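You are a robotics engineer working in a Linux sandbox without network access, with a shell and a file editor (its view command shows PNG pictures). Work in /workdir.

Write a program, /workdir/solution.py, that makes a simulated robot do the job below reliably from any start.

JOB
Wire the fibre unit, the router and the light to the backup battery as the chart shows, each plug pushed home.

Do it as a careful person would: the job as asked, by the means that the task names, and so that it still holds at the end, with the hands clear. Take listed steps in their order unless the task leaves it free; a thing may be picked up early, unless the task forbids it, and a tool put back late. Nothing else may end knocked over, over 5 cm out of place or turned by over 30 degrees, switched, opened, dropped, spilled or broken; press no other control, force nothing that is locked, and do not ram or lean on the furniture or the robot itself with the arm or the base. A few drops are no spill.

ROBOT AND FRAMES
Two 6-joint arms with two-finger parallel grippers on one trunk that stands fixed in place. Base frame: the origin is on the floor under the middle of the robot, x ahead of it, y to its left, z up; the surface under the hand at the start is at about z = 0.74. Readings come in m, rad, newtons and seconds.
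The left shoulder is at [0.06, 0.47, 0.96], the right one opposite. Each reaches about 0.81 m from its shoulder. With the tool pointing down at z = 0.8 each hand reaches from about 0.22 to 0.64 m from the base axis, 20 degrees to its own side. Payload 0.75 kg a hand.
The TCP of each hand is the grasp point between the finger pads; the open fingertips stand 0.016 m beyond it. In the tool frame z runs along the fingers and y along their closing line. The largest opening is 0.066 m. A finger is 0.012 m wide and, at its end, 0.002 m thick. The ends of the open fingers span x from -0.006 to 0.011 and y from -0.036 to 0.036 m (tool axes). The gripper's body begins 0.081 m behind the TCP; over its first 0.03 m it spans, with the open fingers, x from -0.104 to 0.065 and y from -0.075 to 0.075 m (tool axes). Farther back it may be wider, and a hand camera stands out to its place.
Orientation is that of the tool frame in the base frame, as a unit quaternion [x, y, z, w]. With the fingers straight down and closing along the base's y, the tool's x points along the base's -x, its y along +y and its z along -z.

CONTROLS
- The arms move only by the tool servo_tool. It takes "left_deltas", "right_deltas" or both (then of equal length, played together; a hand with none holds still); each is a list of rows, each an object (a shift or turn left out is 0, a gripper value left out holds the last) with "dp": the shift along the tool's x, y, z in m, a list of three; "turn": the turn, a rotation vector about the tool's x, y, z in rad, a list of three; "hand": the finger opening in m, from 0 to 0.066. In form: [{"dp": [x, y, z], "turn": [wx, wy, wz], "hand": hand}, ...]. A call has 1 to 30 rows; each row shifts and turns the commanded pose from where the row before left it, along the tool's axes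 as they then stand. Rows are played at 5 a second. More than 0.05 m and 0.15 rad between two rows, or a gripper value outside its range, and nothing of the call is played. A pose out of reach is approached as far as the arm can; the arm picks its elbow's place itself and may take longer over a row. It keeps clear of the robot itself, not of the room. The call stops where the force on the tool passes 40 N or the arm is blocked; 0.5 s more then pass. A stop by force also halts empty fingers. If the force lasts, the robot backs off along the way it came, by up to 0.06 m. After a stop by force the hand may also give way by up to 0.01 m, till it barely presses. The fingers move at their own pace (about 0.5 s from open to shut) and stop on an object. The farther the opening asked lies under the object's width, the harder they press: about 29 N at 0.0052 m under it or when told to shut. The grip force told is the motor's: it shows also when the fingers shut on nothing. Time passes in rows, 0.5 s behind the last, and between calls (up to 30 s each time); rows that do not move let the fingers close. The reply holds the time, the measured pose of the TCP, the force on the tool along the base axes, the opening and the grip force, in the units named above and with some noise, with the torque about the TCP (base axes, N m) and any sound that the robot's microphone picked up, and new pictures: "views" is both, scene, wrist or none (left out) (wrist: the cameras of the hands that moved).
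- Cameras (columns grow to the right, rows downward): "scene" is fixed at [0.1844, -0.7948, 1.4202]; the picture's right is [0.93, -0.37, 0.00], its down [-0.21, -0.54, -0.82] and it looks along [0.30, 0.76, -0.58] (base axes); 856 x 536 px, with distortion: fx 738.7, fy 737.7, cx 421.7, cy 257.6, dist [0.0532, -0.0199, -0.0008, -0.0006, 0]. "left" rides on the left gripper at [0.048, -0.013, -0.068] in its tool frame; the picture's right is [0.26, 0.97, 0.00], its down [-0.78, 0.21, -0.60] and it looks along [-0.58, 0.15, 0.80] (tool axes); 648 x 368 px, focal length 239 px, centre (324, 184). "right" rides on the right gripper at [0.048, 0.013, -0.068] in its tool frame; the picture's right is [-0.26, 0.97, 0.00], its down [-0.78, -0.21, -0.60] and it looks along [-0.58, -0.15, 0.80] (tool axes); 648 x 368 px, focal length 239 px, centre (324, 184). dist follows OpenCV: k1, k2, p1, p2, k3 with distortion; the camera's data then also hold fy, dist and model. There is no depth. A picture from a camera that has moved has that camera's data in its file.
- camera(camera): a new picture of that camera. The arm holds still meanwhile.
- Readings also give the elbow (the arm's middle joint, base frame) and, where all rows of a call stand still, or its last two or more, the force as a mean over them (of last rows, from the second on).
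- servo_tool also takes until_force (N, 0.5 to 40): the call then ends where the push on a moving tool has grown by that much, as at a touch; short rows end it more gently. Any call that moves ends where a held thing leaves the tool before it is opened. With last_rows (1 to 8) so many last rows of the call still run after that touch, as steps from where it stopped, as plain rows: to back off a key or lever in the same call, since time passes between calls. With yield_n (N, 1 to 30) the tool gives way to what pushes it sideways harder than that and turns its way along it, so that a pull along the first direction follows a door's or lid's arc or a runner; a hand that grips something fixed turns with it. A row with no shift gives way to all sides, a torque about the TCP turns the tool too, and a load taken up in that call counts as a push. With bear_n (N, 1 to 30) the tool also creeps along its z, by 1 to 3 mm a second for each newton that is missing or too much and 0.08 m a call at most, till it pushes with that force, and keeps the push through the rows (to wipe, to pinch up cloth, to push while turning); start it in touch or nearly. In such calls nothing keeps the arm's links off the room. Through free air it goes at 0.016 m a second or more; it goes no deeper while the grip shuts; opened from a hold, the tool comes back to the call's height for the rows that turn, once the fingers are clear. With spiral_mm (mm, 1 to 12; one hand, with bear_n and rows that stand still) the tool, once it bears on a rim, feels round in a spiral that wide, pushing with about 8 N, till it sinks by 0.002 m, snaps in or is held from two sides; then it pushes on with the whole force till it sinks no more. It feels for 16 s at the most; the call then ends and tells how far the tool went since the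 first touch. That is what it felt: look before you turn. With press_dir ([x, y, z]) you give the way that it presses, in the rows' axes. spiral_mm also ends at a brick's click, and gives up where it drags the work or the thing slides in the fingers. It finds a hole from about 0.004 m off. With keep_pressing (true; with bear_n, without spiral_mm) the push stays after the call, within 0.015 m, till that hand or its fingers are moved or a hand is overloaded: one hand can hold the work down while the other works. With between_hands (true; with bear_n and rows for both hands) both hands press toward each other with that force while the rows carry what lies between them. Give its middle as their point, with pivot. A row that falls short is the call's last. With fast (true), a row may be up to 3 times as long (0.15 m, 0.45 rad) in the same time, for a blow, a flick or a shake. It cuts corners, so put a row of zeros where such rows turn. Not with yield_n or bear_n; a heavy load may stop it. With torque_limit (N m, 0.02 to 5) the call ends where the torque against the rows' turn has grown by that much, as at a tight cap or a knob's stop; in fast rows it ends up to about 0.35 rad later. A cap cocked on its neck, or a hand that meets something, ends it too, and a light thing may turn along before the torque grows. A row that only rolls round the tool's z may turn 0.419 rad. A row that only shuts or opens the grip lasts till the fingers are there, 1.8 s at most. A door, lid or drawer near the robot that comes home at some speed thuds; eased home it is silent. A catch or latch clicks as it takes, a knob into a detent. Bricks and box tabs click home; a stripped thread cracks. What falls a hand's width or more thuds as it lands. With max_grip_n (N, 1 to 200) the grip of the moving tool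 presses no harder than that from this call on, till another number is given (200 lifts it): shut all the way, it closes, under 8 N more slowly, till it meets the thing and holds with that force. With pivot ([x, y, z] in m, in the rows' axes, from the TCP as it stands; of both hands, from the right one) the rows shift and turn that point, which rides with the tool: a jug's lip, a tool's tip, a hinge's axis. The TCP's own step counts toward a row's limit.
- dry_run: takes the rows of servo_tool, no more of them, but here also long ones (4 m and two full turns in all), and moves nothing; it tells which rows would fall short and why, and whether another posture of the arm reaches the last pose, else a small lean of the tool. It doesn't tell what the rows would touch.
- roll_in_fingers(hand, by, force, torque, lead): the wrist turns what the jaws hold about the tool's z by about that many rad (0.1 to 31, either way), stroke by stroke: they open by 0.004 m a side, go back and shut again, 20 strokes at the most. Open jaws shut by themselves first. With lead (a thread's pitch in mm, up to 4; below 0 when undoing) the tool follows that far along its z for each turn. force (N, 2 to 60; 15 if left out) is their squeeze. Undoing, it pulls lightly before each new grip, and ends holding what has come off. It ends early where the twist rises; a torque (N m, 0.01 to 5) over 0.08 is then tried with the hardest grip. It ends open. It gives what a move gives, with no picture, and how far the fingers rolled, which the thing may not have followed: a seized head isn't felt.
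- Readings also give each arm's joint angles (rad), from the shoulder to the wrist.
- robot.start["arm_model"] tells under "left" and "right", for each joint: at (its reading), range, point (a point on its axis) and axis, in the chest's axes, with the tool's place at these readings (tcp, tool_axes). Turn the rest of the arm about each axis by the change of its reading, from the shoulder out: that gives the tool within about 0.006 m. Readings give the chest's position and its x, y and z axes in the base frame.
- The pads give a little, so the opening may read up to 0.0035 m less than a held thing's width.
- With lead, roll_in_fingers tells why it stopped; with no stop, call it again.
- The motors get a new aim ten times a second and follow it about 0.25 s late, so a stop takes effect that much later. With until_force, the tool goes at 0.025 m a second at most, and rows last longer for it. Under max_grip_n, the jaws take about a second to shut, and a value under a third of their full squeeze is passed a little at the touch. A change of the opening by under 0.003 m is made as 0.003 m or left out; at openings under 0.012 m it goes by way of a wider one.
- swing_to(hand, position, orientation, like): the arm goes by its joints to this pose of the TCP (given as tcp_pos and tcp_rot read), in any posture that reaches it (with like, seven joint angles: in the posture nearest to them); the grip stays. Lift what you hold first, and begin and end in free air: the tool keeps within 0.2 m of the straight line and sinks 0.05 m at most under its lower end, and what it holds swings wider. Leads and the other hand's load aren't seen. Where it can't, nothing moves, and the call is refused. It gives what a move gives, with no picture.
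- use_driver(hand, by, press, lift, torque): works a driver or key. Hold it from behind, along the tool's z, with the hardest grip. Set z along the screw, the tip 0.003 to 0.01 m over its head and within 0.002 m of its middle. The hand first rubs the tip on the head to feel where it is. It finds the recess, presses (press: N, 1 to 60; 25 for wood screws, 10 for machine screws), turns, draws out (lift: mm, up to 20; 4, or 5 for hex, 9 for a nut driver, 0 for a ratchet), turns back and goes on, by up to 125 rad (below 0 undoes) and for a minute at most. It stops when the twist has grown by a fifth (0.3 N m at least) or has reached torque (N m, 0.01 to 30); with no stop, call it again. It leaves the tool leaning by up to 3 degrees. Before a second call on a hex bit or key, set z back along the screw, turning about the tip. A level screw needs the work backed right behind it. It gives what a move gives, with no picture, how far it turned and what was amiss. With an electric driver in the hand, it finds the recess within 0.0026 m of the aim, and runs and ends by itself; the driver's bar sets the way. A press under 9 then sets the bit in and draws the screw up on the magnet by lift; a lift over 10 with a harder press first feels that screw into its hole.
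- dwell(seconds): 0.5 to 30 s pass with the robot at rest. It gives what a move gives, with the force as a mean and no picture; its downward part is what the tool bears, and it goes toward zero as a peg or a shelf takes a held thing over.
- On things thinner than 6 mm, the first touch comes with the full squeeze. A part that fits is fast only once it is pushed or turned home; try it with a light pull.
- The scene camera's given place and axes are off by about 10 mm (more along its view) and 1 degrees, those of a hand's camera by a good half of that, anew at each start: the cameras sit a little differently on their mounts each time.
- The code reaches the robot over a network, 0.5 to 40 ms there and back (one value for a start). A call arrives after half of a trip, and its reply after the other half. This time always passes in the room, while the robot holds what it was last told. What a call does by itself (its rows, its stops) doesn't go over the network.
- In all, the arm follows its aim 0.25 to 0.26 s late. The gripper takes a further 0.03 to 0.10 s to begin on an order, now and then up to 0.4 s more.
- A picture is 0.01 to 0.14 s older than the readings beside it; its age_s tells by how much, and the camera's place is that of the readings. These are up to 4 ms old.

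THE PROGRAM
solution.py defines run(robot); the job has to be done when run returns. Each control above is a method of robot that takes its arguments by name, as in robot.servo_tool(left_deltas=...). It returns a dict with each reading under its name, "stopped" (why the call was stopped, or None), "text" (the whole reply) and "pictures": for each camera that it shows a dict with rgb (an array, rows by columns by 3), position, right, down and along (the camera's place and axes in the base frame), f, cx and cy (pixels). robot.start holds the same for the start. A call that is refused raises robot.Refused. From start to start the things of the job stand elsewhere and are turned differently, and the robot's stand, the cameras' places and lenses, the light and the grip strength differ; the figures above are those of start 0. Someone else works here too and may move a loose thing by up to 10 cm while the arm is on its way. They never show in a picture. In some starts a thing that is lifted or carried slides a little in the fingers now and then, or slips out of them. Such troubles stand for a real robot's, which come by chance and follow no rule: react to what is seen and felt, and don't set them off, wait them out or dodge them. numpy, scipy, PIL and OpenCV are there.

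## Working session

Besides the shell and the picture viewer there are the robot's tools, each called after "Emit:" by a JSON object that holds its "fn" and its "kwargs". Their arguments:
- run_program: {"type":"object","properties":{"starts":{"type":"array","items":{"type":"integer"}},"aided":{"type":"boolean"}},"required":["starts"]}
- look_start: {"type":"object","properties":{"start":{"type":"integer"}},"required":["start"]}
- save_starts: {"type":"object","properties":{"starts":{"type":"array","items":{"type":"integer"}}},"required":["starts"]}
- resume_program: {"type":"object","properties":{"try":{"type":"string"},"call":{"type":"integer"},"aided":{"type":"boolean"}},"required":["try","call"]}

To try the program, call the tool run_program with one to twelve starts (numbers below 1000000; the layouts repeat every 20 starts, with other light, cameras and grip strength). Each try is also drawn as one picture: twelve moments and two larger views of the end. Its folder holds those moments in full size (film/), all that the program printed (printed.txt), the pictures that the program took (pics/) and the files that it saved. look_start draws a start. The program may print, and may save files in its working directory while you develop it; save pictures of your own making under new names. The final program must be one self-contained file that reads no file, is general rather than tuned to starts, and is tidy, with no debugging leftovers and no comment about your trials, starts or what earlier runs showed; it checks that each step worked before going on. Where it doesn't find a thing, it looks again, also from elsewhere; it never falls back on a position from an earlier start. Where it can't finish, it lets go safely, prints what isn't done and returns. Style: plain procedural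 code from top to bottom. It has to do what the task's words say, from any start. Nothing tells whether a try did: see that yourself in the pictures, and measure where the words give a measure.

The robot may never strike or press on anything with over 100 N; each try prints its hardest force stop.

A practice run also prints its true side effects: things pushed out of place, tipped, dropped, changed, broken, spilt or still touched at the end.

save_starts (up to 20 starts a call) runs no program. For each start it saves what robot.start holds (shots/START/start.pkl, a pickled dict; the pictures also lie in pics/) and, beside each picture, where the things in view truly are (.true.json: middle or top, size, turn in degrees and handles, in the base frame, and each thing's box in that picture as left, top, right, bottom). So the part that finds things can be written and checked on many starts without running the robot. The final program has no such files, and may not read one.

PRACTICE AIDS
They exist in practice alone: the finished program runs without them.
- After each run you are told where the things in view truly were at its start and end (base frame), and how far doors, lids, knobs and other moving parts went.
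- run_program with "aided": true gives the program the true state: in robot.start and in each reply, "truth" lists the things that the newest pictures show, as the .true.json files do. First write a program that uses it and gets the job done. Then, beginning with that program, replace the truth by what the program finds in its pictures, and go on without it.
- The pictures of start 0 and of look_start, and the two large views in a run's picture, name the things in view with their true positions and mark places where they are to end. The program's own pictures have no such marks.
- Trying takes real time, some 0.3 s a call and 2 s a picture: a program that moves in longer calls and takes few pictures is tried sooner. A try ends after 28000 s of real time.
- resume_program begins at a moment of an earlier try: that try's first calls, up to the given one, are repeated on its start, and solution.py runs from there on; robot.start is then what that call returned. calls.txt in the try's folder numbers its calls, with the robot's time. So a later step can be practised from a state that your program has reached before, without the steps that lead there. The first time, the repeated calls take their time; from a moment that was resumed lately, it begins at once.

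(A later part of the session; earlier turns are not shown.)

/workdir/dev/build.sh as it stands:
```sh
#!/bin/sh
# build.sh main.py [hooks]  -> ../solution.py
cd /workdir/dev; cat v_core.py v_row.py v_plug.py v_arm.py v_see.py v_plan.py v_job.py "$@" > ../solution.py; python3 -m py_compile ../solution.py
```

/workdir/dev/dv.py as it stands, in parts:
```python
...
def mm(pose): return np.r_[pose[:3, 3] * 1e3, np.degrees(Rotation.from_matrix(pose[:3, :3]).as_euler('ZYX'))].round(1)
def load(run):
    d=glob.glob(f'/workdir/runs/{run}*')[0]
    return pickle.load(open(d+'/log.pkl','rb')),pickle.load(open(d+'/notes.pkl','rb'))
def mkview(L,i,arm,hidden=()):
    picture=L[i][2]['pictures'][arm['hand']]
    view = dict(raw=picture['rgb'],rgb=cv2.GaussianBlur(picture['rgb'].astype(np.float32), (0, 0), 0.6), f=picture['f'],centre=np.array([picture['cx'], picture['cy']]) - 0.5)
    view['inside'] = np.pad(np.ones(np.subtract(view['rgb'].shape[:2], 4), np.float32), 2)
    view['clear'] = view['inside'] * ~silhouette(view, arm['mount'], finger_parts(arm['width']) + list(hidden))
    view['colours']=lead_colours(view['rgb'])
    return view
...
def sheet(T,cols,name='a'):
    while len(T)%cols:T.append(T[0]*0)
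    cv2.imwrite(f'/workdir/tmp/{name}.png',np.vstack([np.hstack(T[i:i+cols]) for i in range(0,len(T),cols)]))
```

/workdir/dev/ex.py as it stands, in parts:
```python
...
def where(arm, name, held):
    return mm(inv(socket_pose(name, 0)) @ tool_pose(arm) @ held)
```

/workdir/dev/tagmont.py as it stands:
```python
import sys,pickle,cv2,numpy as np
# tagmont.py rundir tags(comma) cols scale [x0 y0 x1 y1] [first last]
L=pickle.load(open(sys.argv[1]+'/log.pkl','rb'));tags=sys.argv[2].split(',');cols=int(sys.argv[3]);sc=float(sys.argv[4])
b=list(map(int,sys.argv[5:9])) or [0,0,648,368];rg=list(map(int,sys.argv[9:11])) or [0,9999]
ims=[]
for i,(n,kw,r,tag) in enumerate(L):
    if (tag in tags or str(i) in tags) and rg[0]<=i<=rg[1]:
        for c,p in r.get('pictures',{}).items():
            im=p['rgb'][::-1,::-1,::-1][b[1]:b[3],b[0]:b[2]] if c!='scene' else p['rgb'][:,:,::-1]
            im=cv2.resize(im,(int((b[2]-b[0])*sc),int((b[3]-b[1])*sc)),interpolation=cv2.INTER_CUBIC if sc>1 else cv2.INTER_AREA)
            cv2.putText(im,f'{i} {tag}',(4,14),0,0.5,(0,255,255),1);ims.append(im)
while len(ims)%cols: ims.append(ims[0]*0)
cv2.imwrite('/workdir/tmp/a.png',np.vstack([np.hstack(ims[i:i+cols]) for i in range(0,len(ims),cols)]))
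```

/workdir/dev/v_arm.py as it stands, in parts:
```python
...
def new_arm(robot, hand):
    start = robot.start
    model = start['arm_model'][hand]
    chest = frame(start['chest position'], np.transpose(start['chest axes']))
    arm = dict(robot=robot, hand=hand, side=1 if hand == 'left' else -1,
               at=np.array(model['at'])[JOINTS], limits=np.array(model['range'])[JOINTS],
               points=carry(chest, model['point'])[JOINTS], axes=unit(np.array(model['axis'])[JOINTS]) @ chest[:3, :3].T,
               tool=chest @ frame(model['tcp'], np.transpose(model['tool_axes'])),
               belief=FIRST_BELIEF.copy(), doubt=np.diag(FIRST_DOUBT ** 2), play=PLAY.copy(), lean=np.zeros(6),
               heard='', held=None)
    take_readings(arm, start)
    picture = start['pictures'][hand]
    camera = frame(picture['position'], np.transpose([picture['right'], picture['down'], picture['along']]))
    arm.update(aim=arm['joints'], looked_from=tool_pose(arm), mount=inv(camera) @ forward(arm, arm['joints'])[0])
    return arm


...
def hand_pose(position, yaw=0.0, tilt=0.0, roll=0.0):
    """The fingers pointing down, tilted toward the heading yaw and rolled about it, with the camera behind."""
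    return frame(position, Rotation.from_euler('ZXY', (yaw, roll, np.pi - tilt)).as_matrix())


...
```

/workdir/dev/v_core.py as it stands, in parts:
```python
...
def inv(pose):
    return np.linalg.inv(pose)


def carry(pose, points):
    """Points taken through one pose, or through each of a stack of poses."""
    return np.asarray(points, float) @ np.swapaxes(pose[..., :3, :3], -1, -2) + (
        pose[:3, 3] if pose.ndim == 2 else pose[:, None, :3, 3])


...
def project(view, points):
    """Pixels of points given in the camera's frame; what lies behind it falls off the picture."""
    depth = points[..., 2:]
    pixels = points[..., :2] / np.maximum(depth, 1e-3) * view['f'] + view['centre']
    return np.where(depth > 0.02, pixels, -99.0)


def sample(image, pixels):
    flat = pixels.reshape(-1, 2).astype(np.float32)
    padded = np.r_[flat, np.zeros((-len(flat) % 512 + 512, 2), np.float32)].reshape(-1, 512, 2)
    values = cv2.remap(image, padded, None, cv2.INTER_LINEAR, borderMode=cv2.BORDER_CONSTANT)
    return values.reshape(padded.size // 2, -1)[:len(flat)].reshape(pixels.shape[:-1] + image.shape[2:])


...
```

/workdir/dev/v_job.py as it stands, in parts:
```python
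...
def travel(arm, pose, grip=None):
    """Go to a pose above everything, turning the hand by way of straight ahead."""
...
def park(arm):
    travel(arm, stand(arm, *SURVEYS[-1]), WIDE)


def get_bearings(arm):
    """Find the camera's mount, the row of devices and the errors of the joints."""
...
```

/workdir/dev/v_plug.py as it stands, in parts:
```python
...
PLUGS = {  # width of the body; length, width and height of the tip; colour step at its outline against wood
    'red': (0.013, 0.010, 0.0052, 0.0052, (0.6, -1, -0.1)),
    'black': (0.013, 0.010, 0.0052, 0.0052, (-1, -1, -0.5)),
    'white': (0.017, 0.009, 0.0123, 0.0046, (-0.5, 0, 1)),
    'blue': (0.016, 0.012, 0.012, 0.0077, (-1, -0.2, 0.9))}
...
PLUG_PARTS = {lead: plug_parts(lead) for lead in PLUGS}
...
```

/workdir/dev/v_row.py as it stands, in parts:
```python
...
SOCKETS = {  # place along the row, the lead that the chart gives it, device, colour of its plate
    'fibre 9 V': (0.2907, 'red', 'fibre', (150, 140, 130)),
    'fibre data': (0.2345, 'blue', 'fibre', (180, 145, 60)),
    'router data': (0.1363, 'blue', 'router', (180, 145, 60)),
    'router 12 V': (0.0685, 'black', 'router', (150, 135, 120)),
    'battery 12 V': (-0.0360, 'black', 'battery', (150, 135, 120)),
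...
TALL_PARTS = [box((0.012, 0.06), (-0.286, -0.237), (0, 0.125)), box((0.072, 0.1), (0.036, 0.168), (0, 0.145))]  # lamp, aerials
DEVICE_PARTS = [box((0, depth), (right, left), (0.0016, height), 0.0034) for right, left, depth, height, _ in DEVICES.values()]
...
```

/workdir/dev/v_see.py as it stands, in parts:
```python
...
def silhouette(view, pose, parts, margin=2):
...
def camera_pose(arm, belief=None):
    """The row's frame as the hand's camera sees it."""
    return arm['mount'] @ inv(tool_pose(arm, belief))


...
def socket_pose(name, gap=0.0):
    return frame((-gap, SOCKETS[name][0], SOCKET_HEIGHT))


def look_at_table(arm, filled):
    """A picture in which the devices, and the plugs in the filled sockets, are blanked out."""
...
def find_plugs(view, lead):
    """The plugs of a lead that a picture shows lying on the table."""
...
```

View /workdir/tmp/a.png

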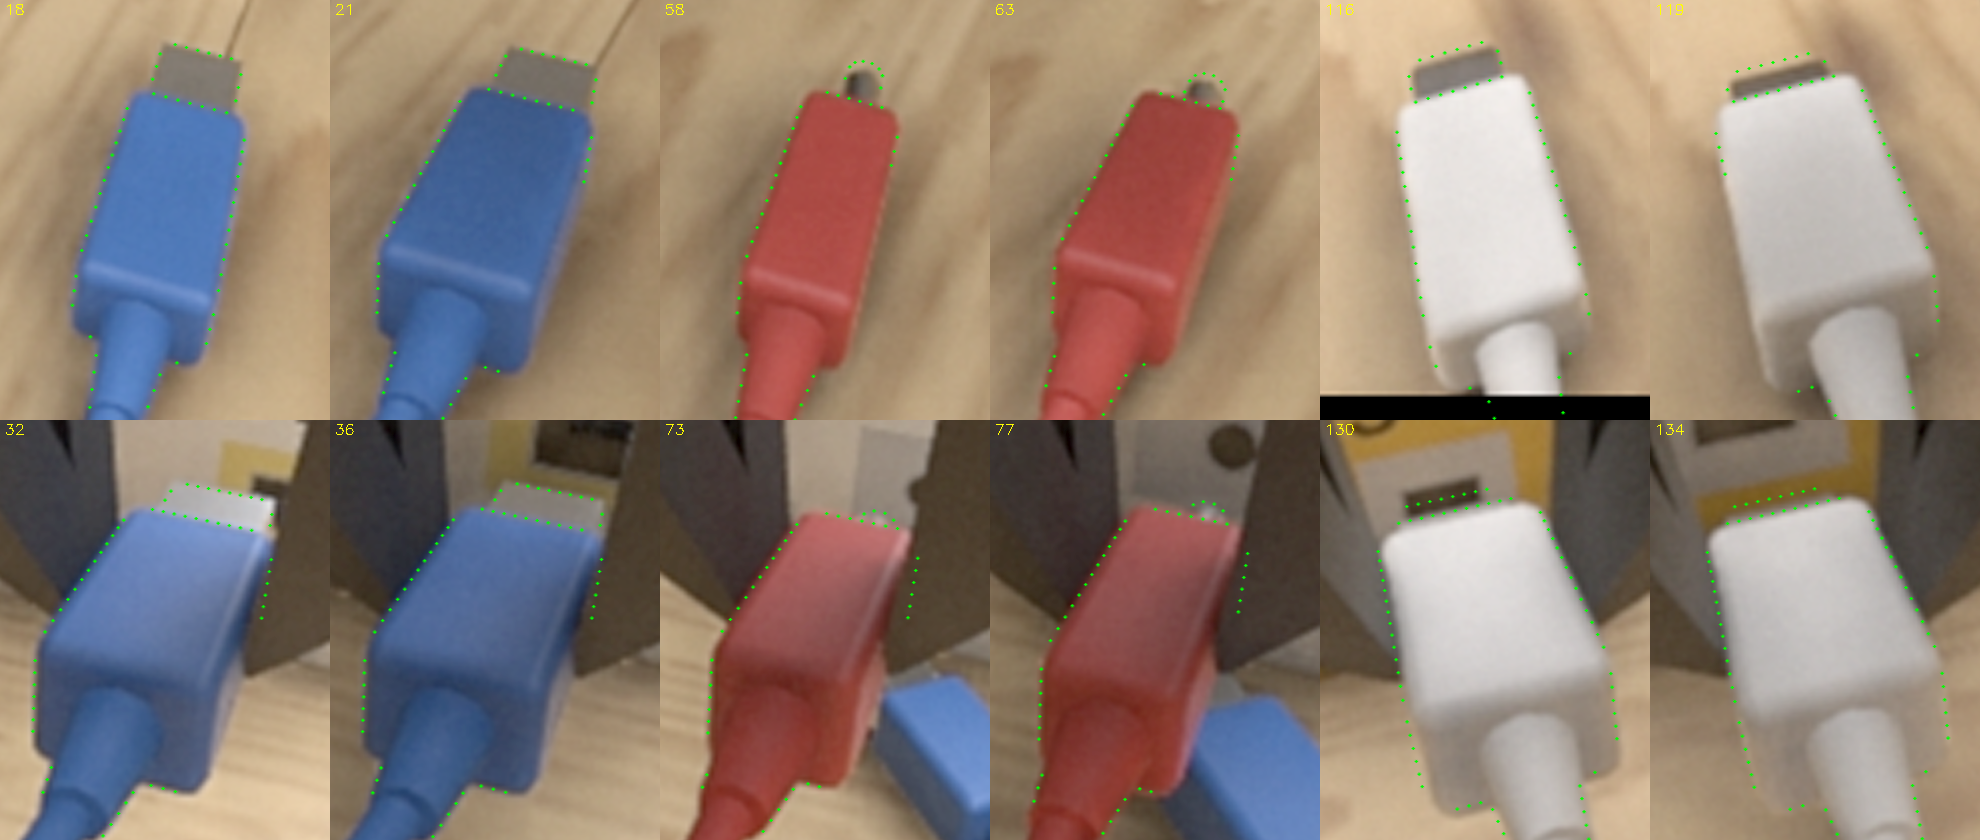

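```bash
cd /workdir; python3 dev/tagmont.py runs/009_start0 table 2 1.2 0 0 648 368 29 40
```

```text
(no output)
```

View /workdir/tmp/a.png

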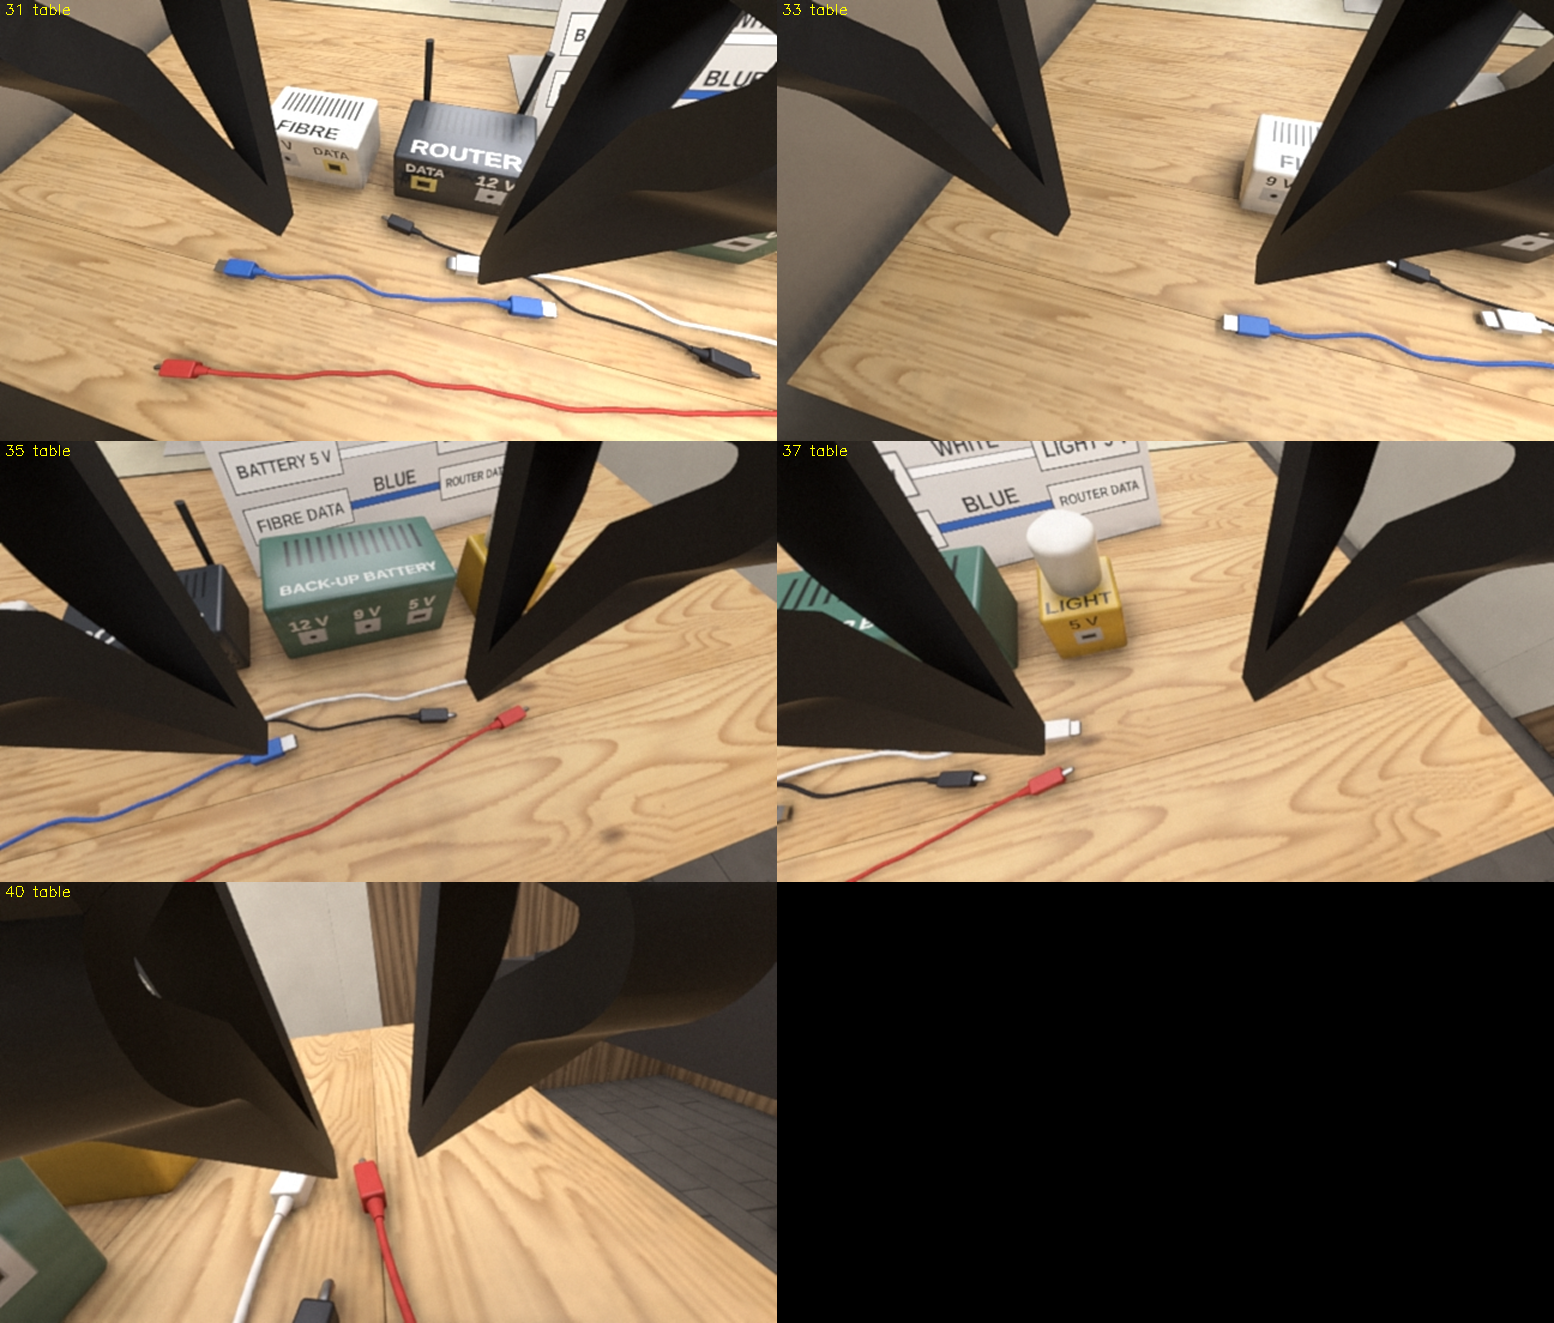

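```bash
cd /workdir; python3 dev/tagmont.py runs/009_start0 297,301,303,306,408,410,412,417 2 1.2 0 0 648 368; sed -n '131,200p' runs/009_start0/out.txt | grep -v -e SURVEY -e STEP -e TROUBLE | cut -c1-200
```

```text
611 real 923 cpu 92
```

View /workdir/tmp/a.png

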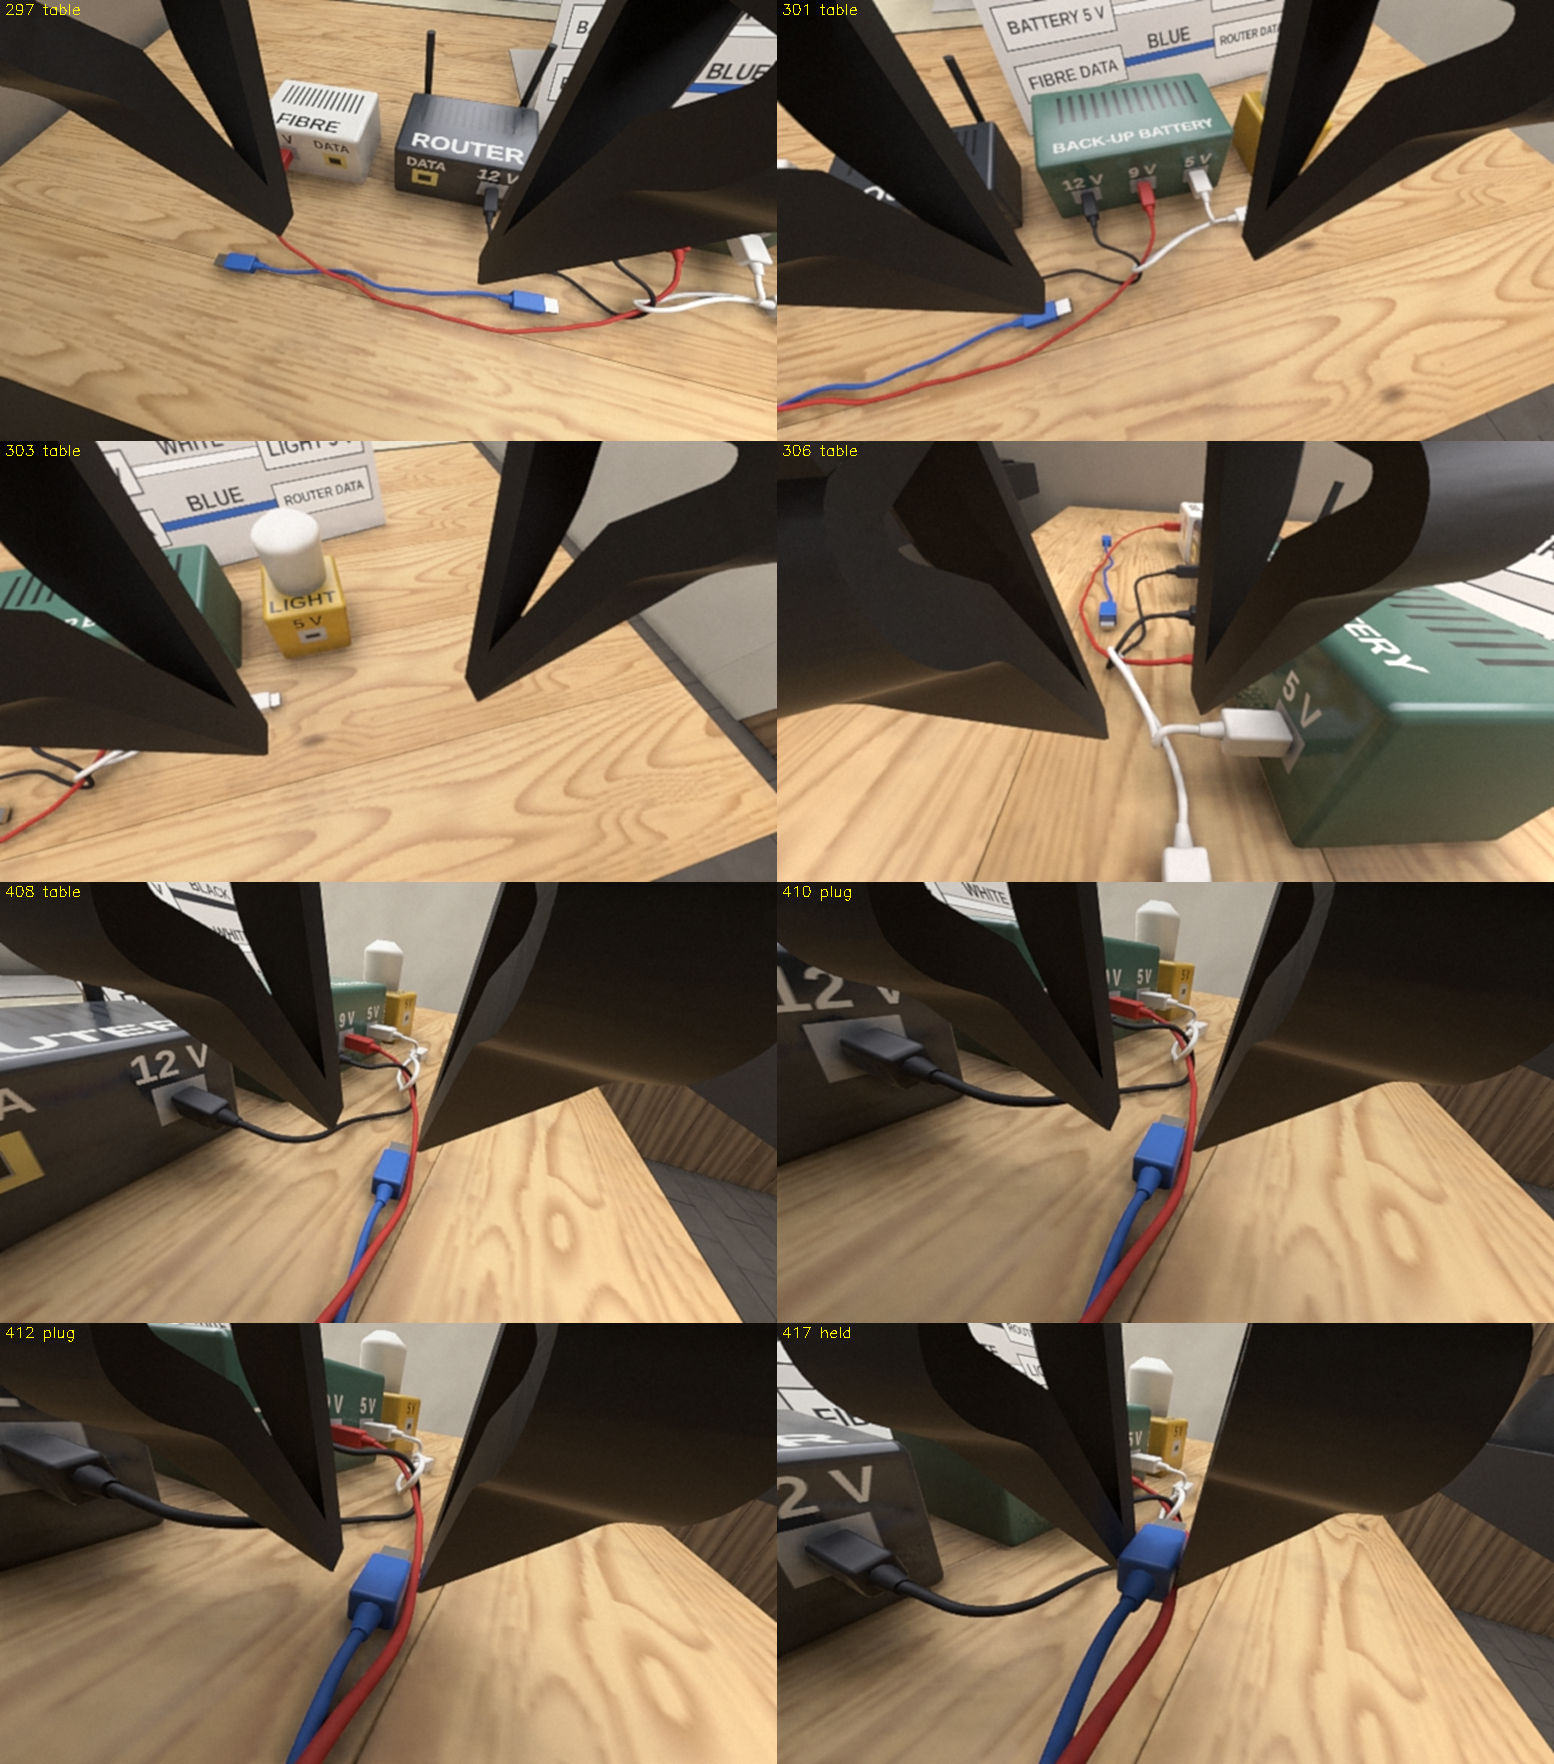

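```bash
cd /workdir
cat > dev/top.py <<'E'
import pickle,json,cv2,numpy as np,sys
T=[]
for s in range(int(sys.argv[1]),int(sys.argv[2])):
    st=pickle.load(open(f'/workdir/shots/{s}/start.pkl','rb'));p=st['pictures']['scene']
    xs=np.arange(0.64,0.23,-0.0015);ys=np.arange(0.48,-0.48,-0.0015)
    P=np.stack(np.meshgrid(xs,ys,[0.745],indexing='ij'),-1)[:,:,0]
    R=np.array([p['right'],p['down'],p['along']]);q=(P-p['position'])@R.T
    K=np.array([[p['f'],0,p['cx']],[0,p.get('fy',p['f']),p['cy']],[0,0,1.]])
    uv=cv2.projectPoints(q.reshape(-1,3),np.zeros(3),np.zeros(3),K,np.array(p.get('dist',[0]*5),float))[0].reshape(*P.shape[:2],2).astype(np.float32)
    im=cv2.remap(p['rgb'][:,:,::-1].copy(),uv,None,cv2.INTER_CUBIC);cv2.putText(im,str(s),(4,20),0,.7,(0,255,255),2);T.append(im)
while len(T)%3:T.append(T[0]*0)
cv2.imwrite('/workdir/tmp/a.png',np.vstack([np.hstack(T[i:i+3]) for i in range(0,len(T),3)]))
E
python3 dev/top.py 0 20
```

```text
(no output)
```

View /workdir/tmp/a.png

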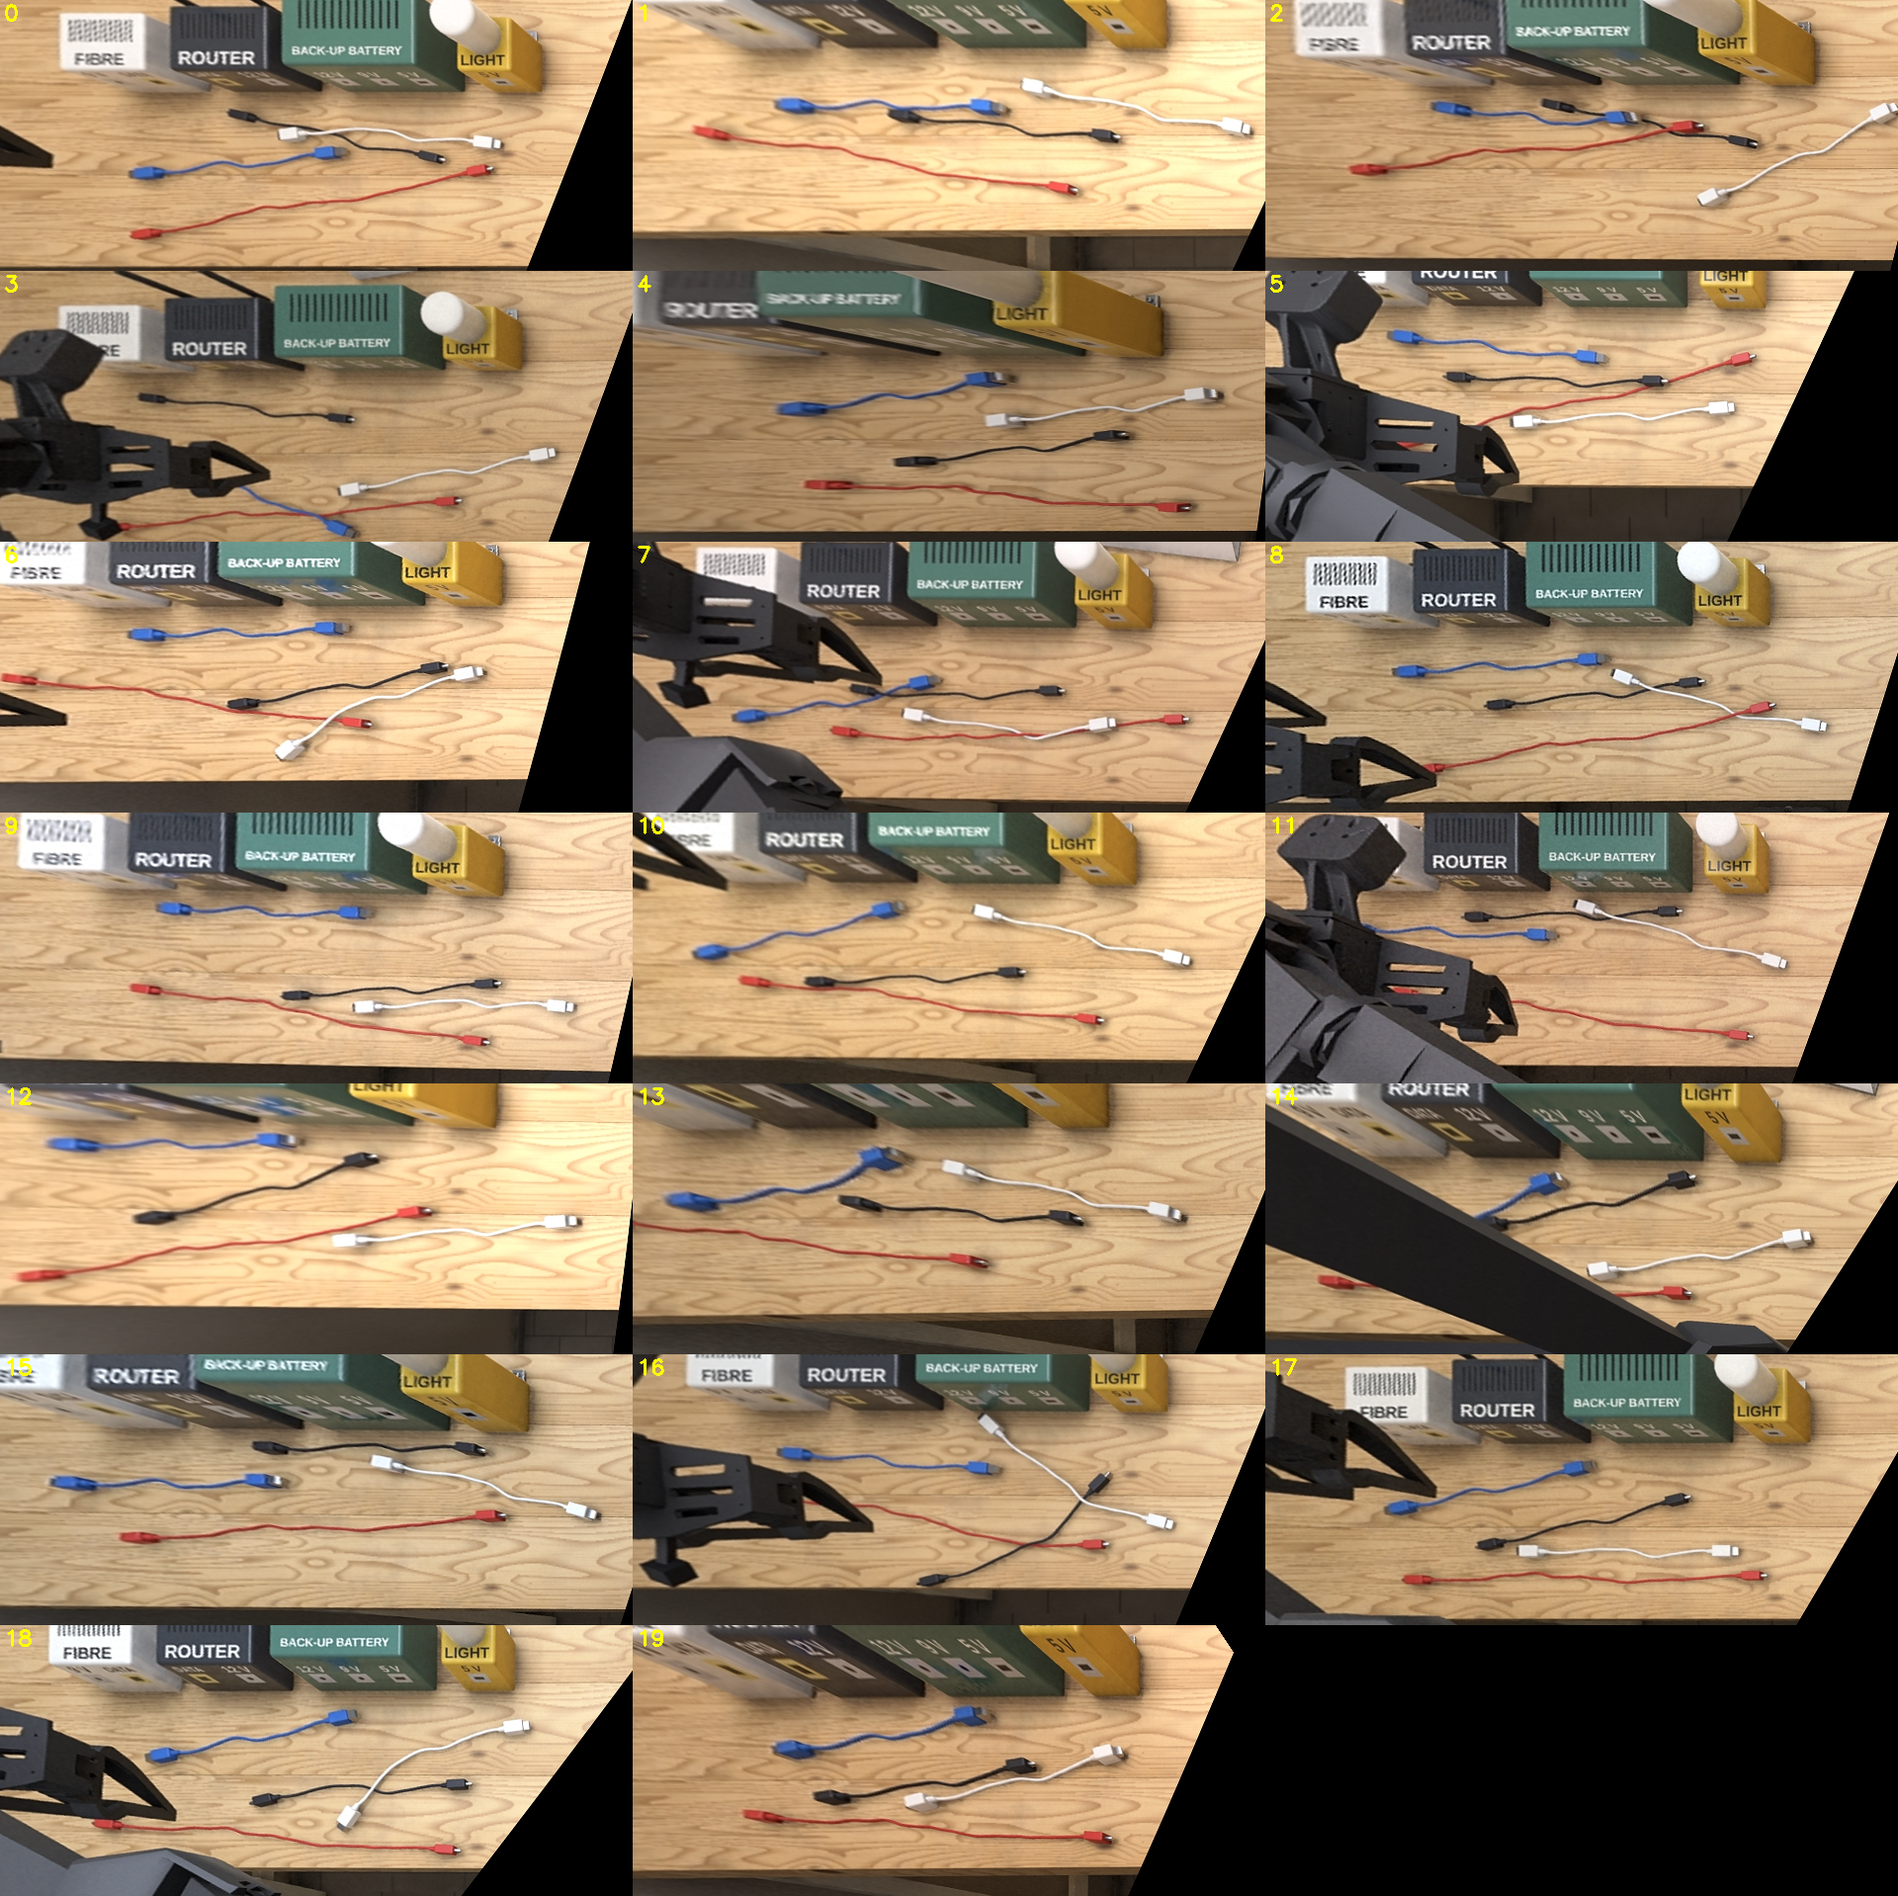

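```bash
cd /workdir/dev; cat > stands.py <<'E'
exec(open("dv.py").read())
L,N=load('009')
arm=[n for n in N if n['kind']=='table'][0]['arm'];v=mkview(L,31,arm)
clear=cv2.erode(v['clear'],np.ones((7,7)))
P=np.array([(x,y,.008) for x in np.arange(-.29,-.014,.01) for y in np.arange(-.47,.471,.01)])
W=np.where(P[:,0]<-.24,.3,1)*np.where(abs(P[:,1])>.4,.3,1)
patch=np.array([(0,0,0),(.01,.025,0),(-.01,.025,0),(.01,-.025,0),(-.01,-.025,0)])
def cover(c):
    x,y,z,yaw,tilt=c;cam=arm['mount']@inv(hand_pose((x,y,z),yaw,tilt));eye=inv(cam)[:3,3]
    ok=sample(clear,project(v,carry(cam,P[:,None]+patch))).min(1)>.99
    d=np.linalg.norm(P-eye,axis=1)
    q=ok*np.clip((eye[2]/d-.5)/.15,0,1)*np.clip((.46-d)/.14,0,1)
    return q
C=list(itertools.product(np.arange(-.24,-.03,.03),np.arange(.0,.41,.04),(.17,.2,.23),(-.5,-.25,0,.25,.5),(-.3,-.15,0,.15)))
Q=np.array([cover(c) for c in C],np.float32)
nx=len(np.arange(-.29,-.014,.01))
Qm=Q.reshape(len(C),nx,-1)[:,:,::-1].reshape(len(C),-1)
Q2=np.maximum(Q,Qm)
for k in (2,3,4):
    best=None
    for trial in range(6):
        S=list(np.random.default_rng(trial).choice(len(C),k))
        for it in range(5):
            for j in range(k):
                rest=Q2[[s for i,s in enumerate(S) if i!=j]].max(0)
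                sc=(np.maximum(Q2,rest)*W).sum(1)/W.sum()-.01*np.abs(np.array(C)[:,3]);S[j]=sc.argmax()
        if best is None or sc.max()>best[0]:best=sc.max(),list(S)
    q=Q2[best[1]].max(0);print(k,round(best[0],3),'blind',round(((q<.3)*W).sum()/W.sum(),3),[np.round(C[s],2).tolist() for s in best[1]])
E
time python3 stands.py
```

```text
2 0.903 blind 0.059 [[-0.18, 0.12, 0.17, -0.25, -0.3], [-0.15, 0.24, 0.2, -0.25, 0.15]]
3 0.986 blind 0.007 [[-0.15, 0.04, 0.2, -0.25, -0.15], [-0.18, 0.24, 0.17, -0.5, -0.15], [-0.21, 0.36, 0.17, -0.25, -0.3]]
4 0.997 blind 0.002 [[-0.18, 0.12, 0.17, 0.0, -0.3], [-0.12, 0.4, 0.2, 0.0, -0.3], [-0.21, 0.0, 0.17, 0.0, -0.3], [-0.18, 0.28, 0.17, 0.0, -0.3]]
real	0m16.890s
user	0m13.628s
sys	0m2.829s
```

```bash
cd /workdir/dev; cat > det.py <<'E'
exec(open("dv.py").read())
def tview(L,n):
    arm=n['arm'];view=mkview(L,n['index'],arm);camera=camera_pose(arm)
    plugs = [(carry(socket_pose(name), corners), radius) for name in n['filled'] for corners, radius in PLUG_PARTS[SOCKETS[name][1]][:3]]
    return dict(view, camera=camera, clear=view['clear'] * ~silhouette(view, camera, DEVICE_PARTS + TALL_PARTS + plugs))
if __name__=='__main__':
    L,N=load(sys.argv[1]);T=[]
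    for n in [n for n in N if n['kind']=='table' and n['index'] in map(int,sys.argv[2].split(','))]:
        v=tview(L,n);c=v['colours']
        im=np.stack([c['blue']+c['white'],c['black']+c['white'],c['red']+c['white']],-1)*(.4+.6*v['clear'][...,None])*255
        T+=[v['raw'][::-1,::-1,::-1],np.clip(im,0,255).astype(np.uint8)[::-1,::-1]]
        for lead in PLUGS:
            for p in find_plugs(v,lead):print(n['index'],lead,mm(p['pose']),{k:round(float(p[k]),2) for k in('share','likeness','outline','merit')})
    sheet(T,2)
E
python3 det.py 009 31,33,35,297,301
```

```text
31 red [-219.4  312.     4.7  100.7    0.9    0.1] {'share': 0.93, 'likeness': 0.91, 'outline': 0.99, 'merit': 0.94}
31 red [-219.   309.9    7.5  100.6    0.5   -0.1] {'share': 0.93, 'likeness': 0.91, 'outline': 0.99, 'merit': 0.94}
31 black [-102.7 -143.8    7.4 -103.6    0.3    1.4] {'share': 0.9, 'likeness': 0.33, 'outline': 0.48, 'merit': 0.57}
31 blue [-125.4  308.3    4.4   95.8    1.5   -0.2] {'share': 1.0, 'likeness': 0.73, 'outline': 0.89, 'merit': 0.87}
31 blue [-92.5   9.5   7.1 -84.1  -0.6   0.1] {'share': 0.94, 'likeness': 0.58, 'outline': 0.74, 'merit': 0.75}
31 blue [-126.1  306.     7.4   95.7    1.    -0.4] {'share': 1.0, 'likeness': 0.71, 'outline': 0.75, 'merit': 0.82}
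33 black [-32.3 170.1   7.4  76.2  -0.3  -0.4] {'share': 1.0, 'likeness': 0.25, 'outline': 0.48, 'merit': 0.5}
33 white [-130.8  315.5    6.6  108.5   -0.    -0. ] {'share': 0.69, 'likeness': 0.28, 'outline': 0.58, 'merit': 0.52}
33 white [-69.   99.4   6.5 102.4  -0.6  -0.3] {'share': 0.7, 'likeness': 0.66, 'outline': 0.89, 'merit': 0.75}
33 white [-61.1  46.6   6.  -80.6  -0.1   0.1] {'share': 0.5, 'likeness': 0.66, 'outline': 0.89, 'merit': 0.64}
33 blue [-125.   305.1    5.8   95.1    0.1   -1.1] {'share': 0.94, 'likeness': 0.54, 'outline': 0.72, 'merit': 0.73}
35 red [-117.6 -218.8    5.1  -79.3    0.9    0.5] {'share': 0.95, 'likeness': 0.83, 'outline': 0.97, 'merit': 0.92}
35 red [-118.4 -215.6    7.4  -78.7    0.2    0.3] {'share': 0.7, 'likeness': 0.78, 'outline': 0.95, 'merit': 0.81}
297 red [-86.4 -71.6   6.7 -67.9   0.2  -0.3] {'share': 0.5, 'likeness': 0.33, 'outline': 0.69, 'merit': 0.5}
297 white [ -59.8 -115.5    5.8  100.9   -0.1   -0.2] {'share': 0.72, 'likeness': 0.26, 'outline': 0.83, 'merit': 0.6}
297 white [-78.9 -70.    5.6 103.7   0.4  -0.1] {'share': 0.68, 'likeness': 0.43, 'outline': 0.53, 'merit': 0.54}
297 blue [-125.4  308.     4.4   95.7    1.3   -0.4] {'share': 1.0, 'likeness': 0.73, 'outline': 0.89, 'merit': 0.88}
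297 blue [-126.2  305.7    7.3   95.6    1.1   -0.3] {'share': 1.0, 'likeness': 0.72, 'outline': 0.74, 'merit': 0.82}
297 blue [-94.6   8.8   6.5 -86.6  -0.   -0.2] {'share': 1.0, 'likeness': 0.59, 'outline': 0.71, 'merit': 0.75}
301 white [-78.3 -66.5   5.9 116.4   0.1  -0.2] {'share': 0.41, 'likeness': 0.43, 'outline': 0.73, 'merit': 0.52}
```

View /workdir/tmp/a.png

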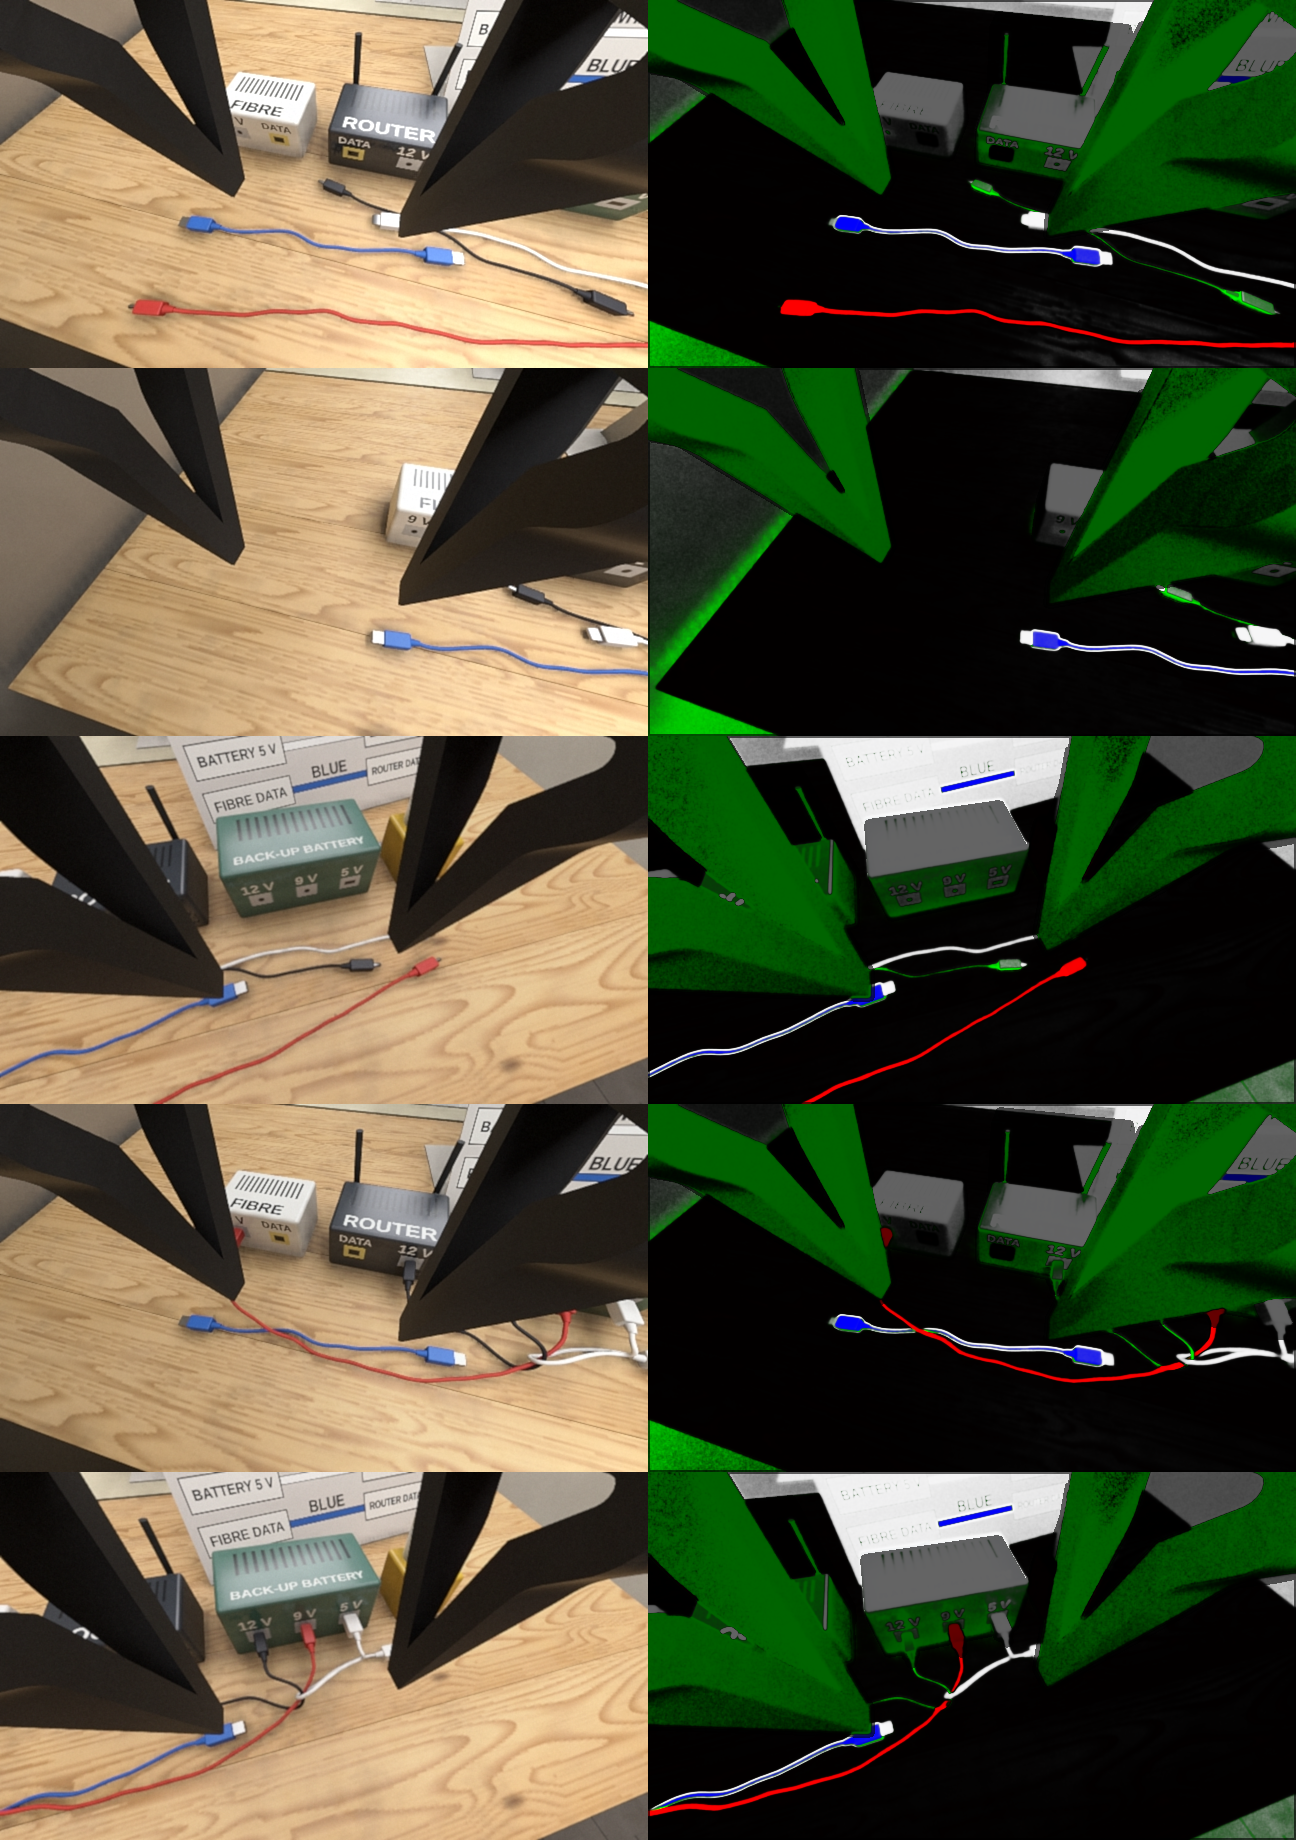

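```bash
cd /workdir/dev; cat > t_survey.py <<'E'


def run(robot):
    arms = [new_arm(robot, hand) for hand in ('left', 'right')]
    park(arms[1])
    for arm in arms:
        get_bearings(arm)
        for x, y, z, yaw, tilt in ((-0.15, 0.04, 0.2, -0.25, -0.15), (-0.18, 0.24, 0.17, -0.5, -0.15), (-0.21, 0.36, 0.17, -0.25, -0.3)):
            travel(arm, hand_pose((x, y * arm['side'], z), yaw * arm['side'], tilt))
            look_at_table(arm, {})
E
./build.sh t_survey.py hooks.py trace.py
```

```text
(no output)
```

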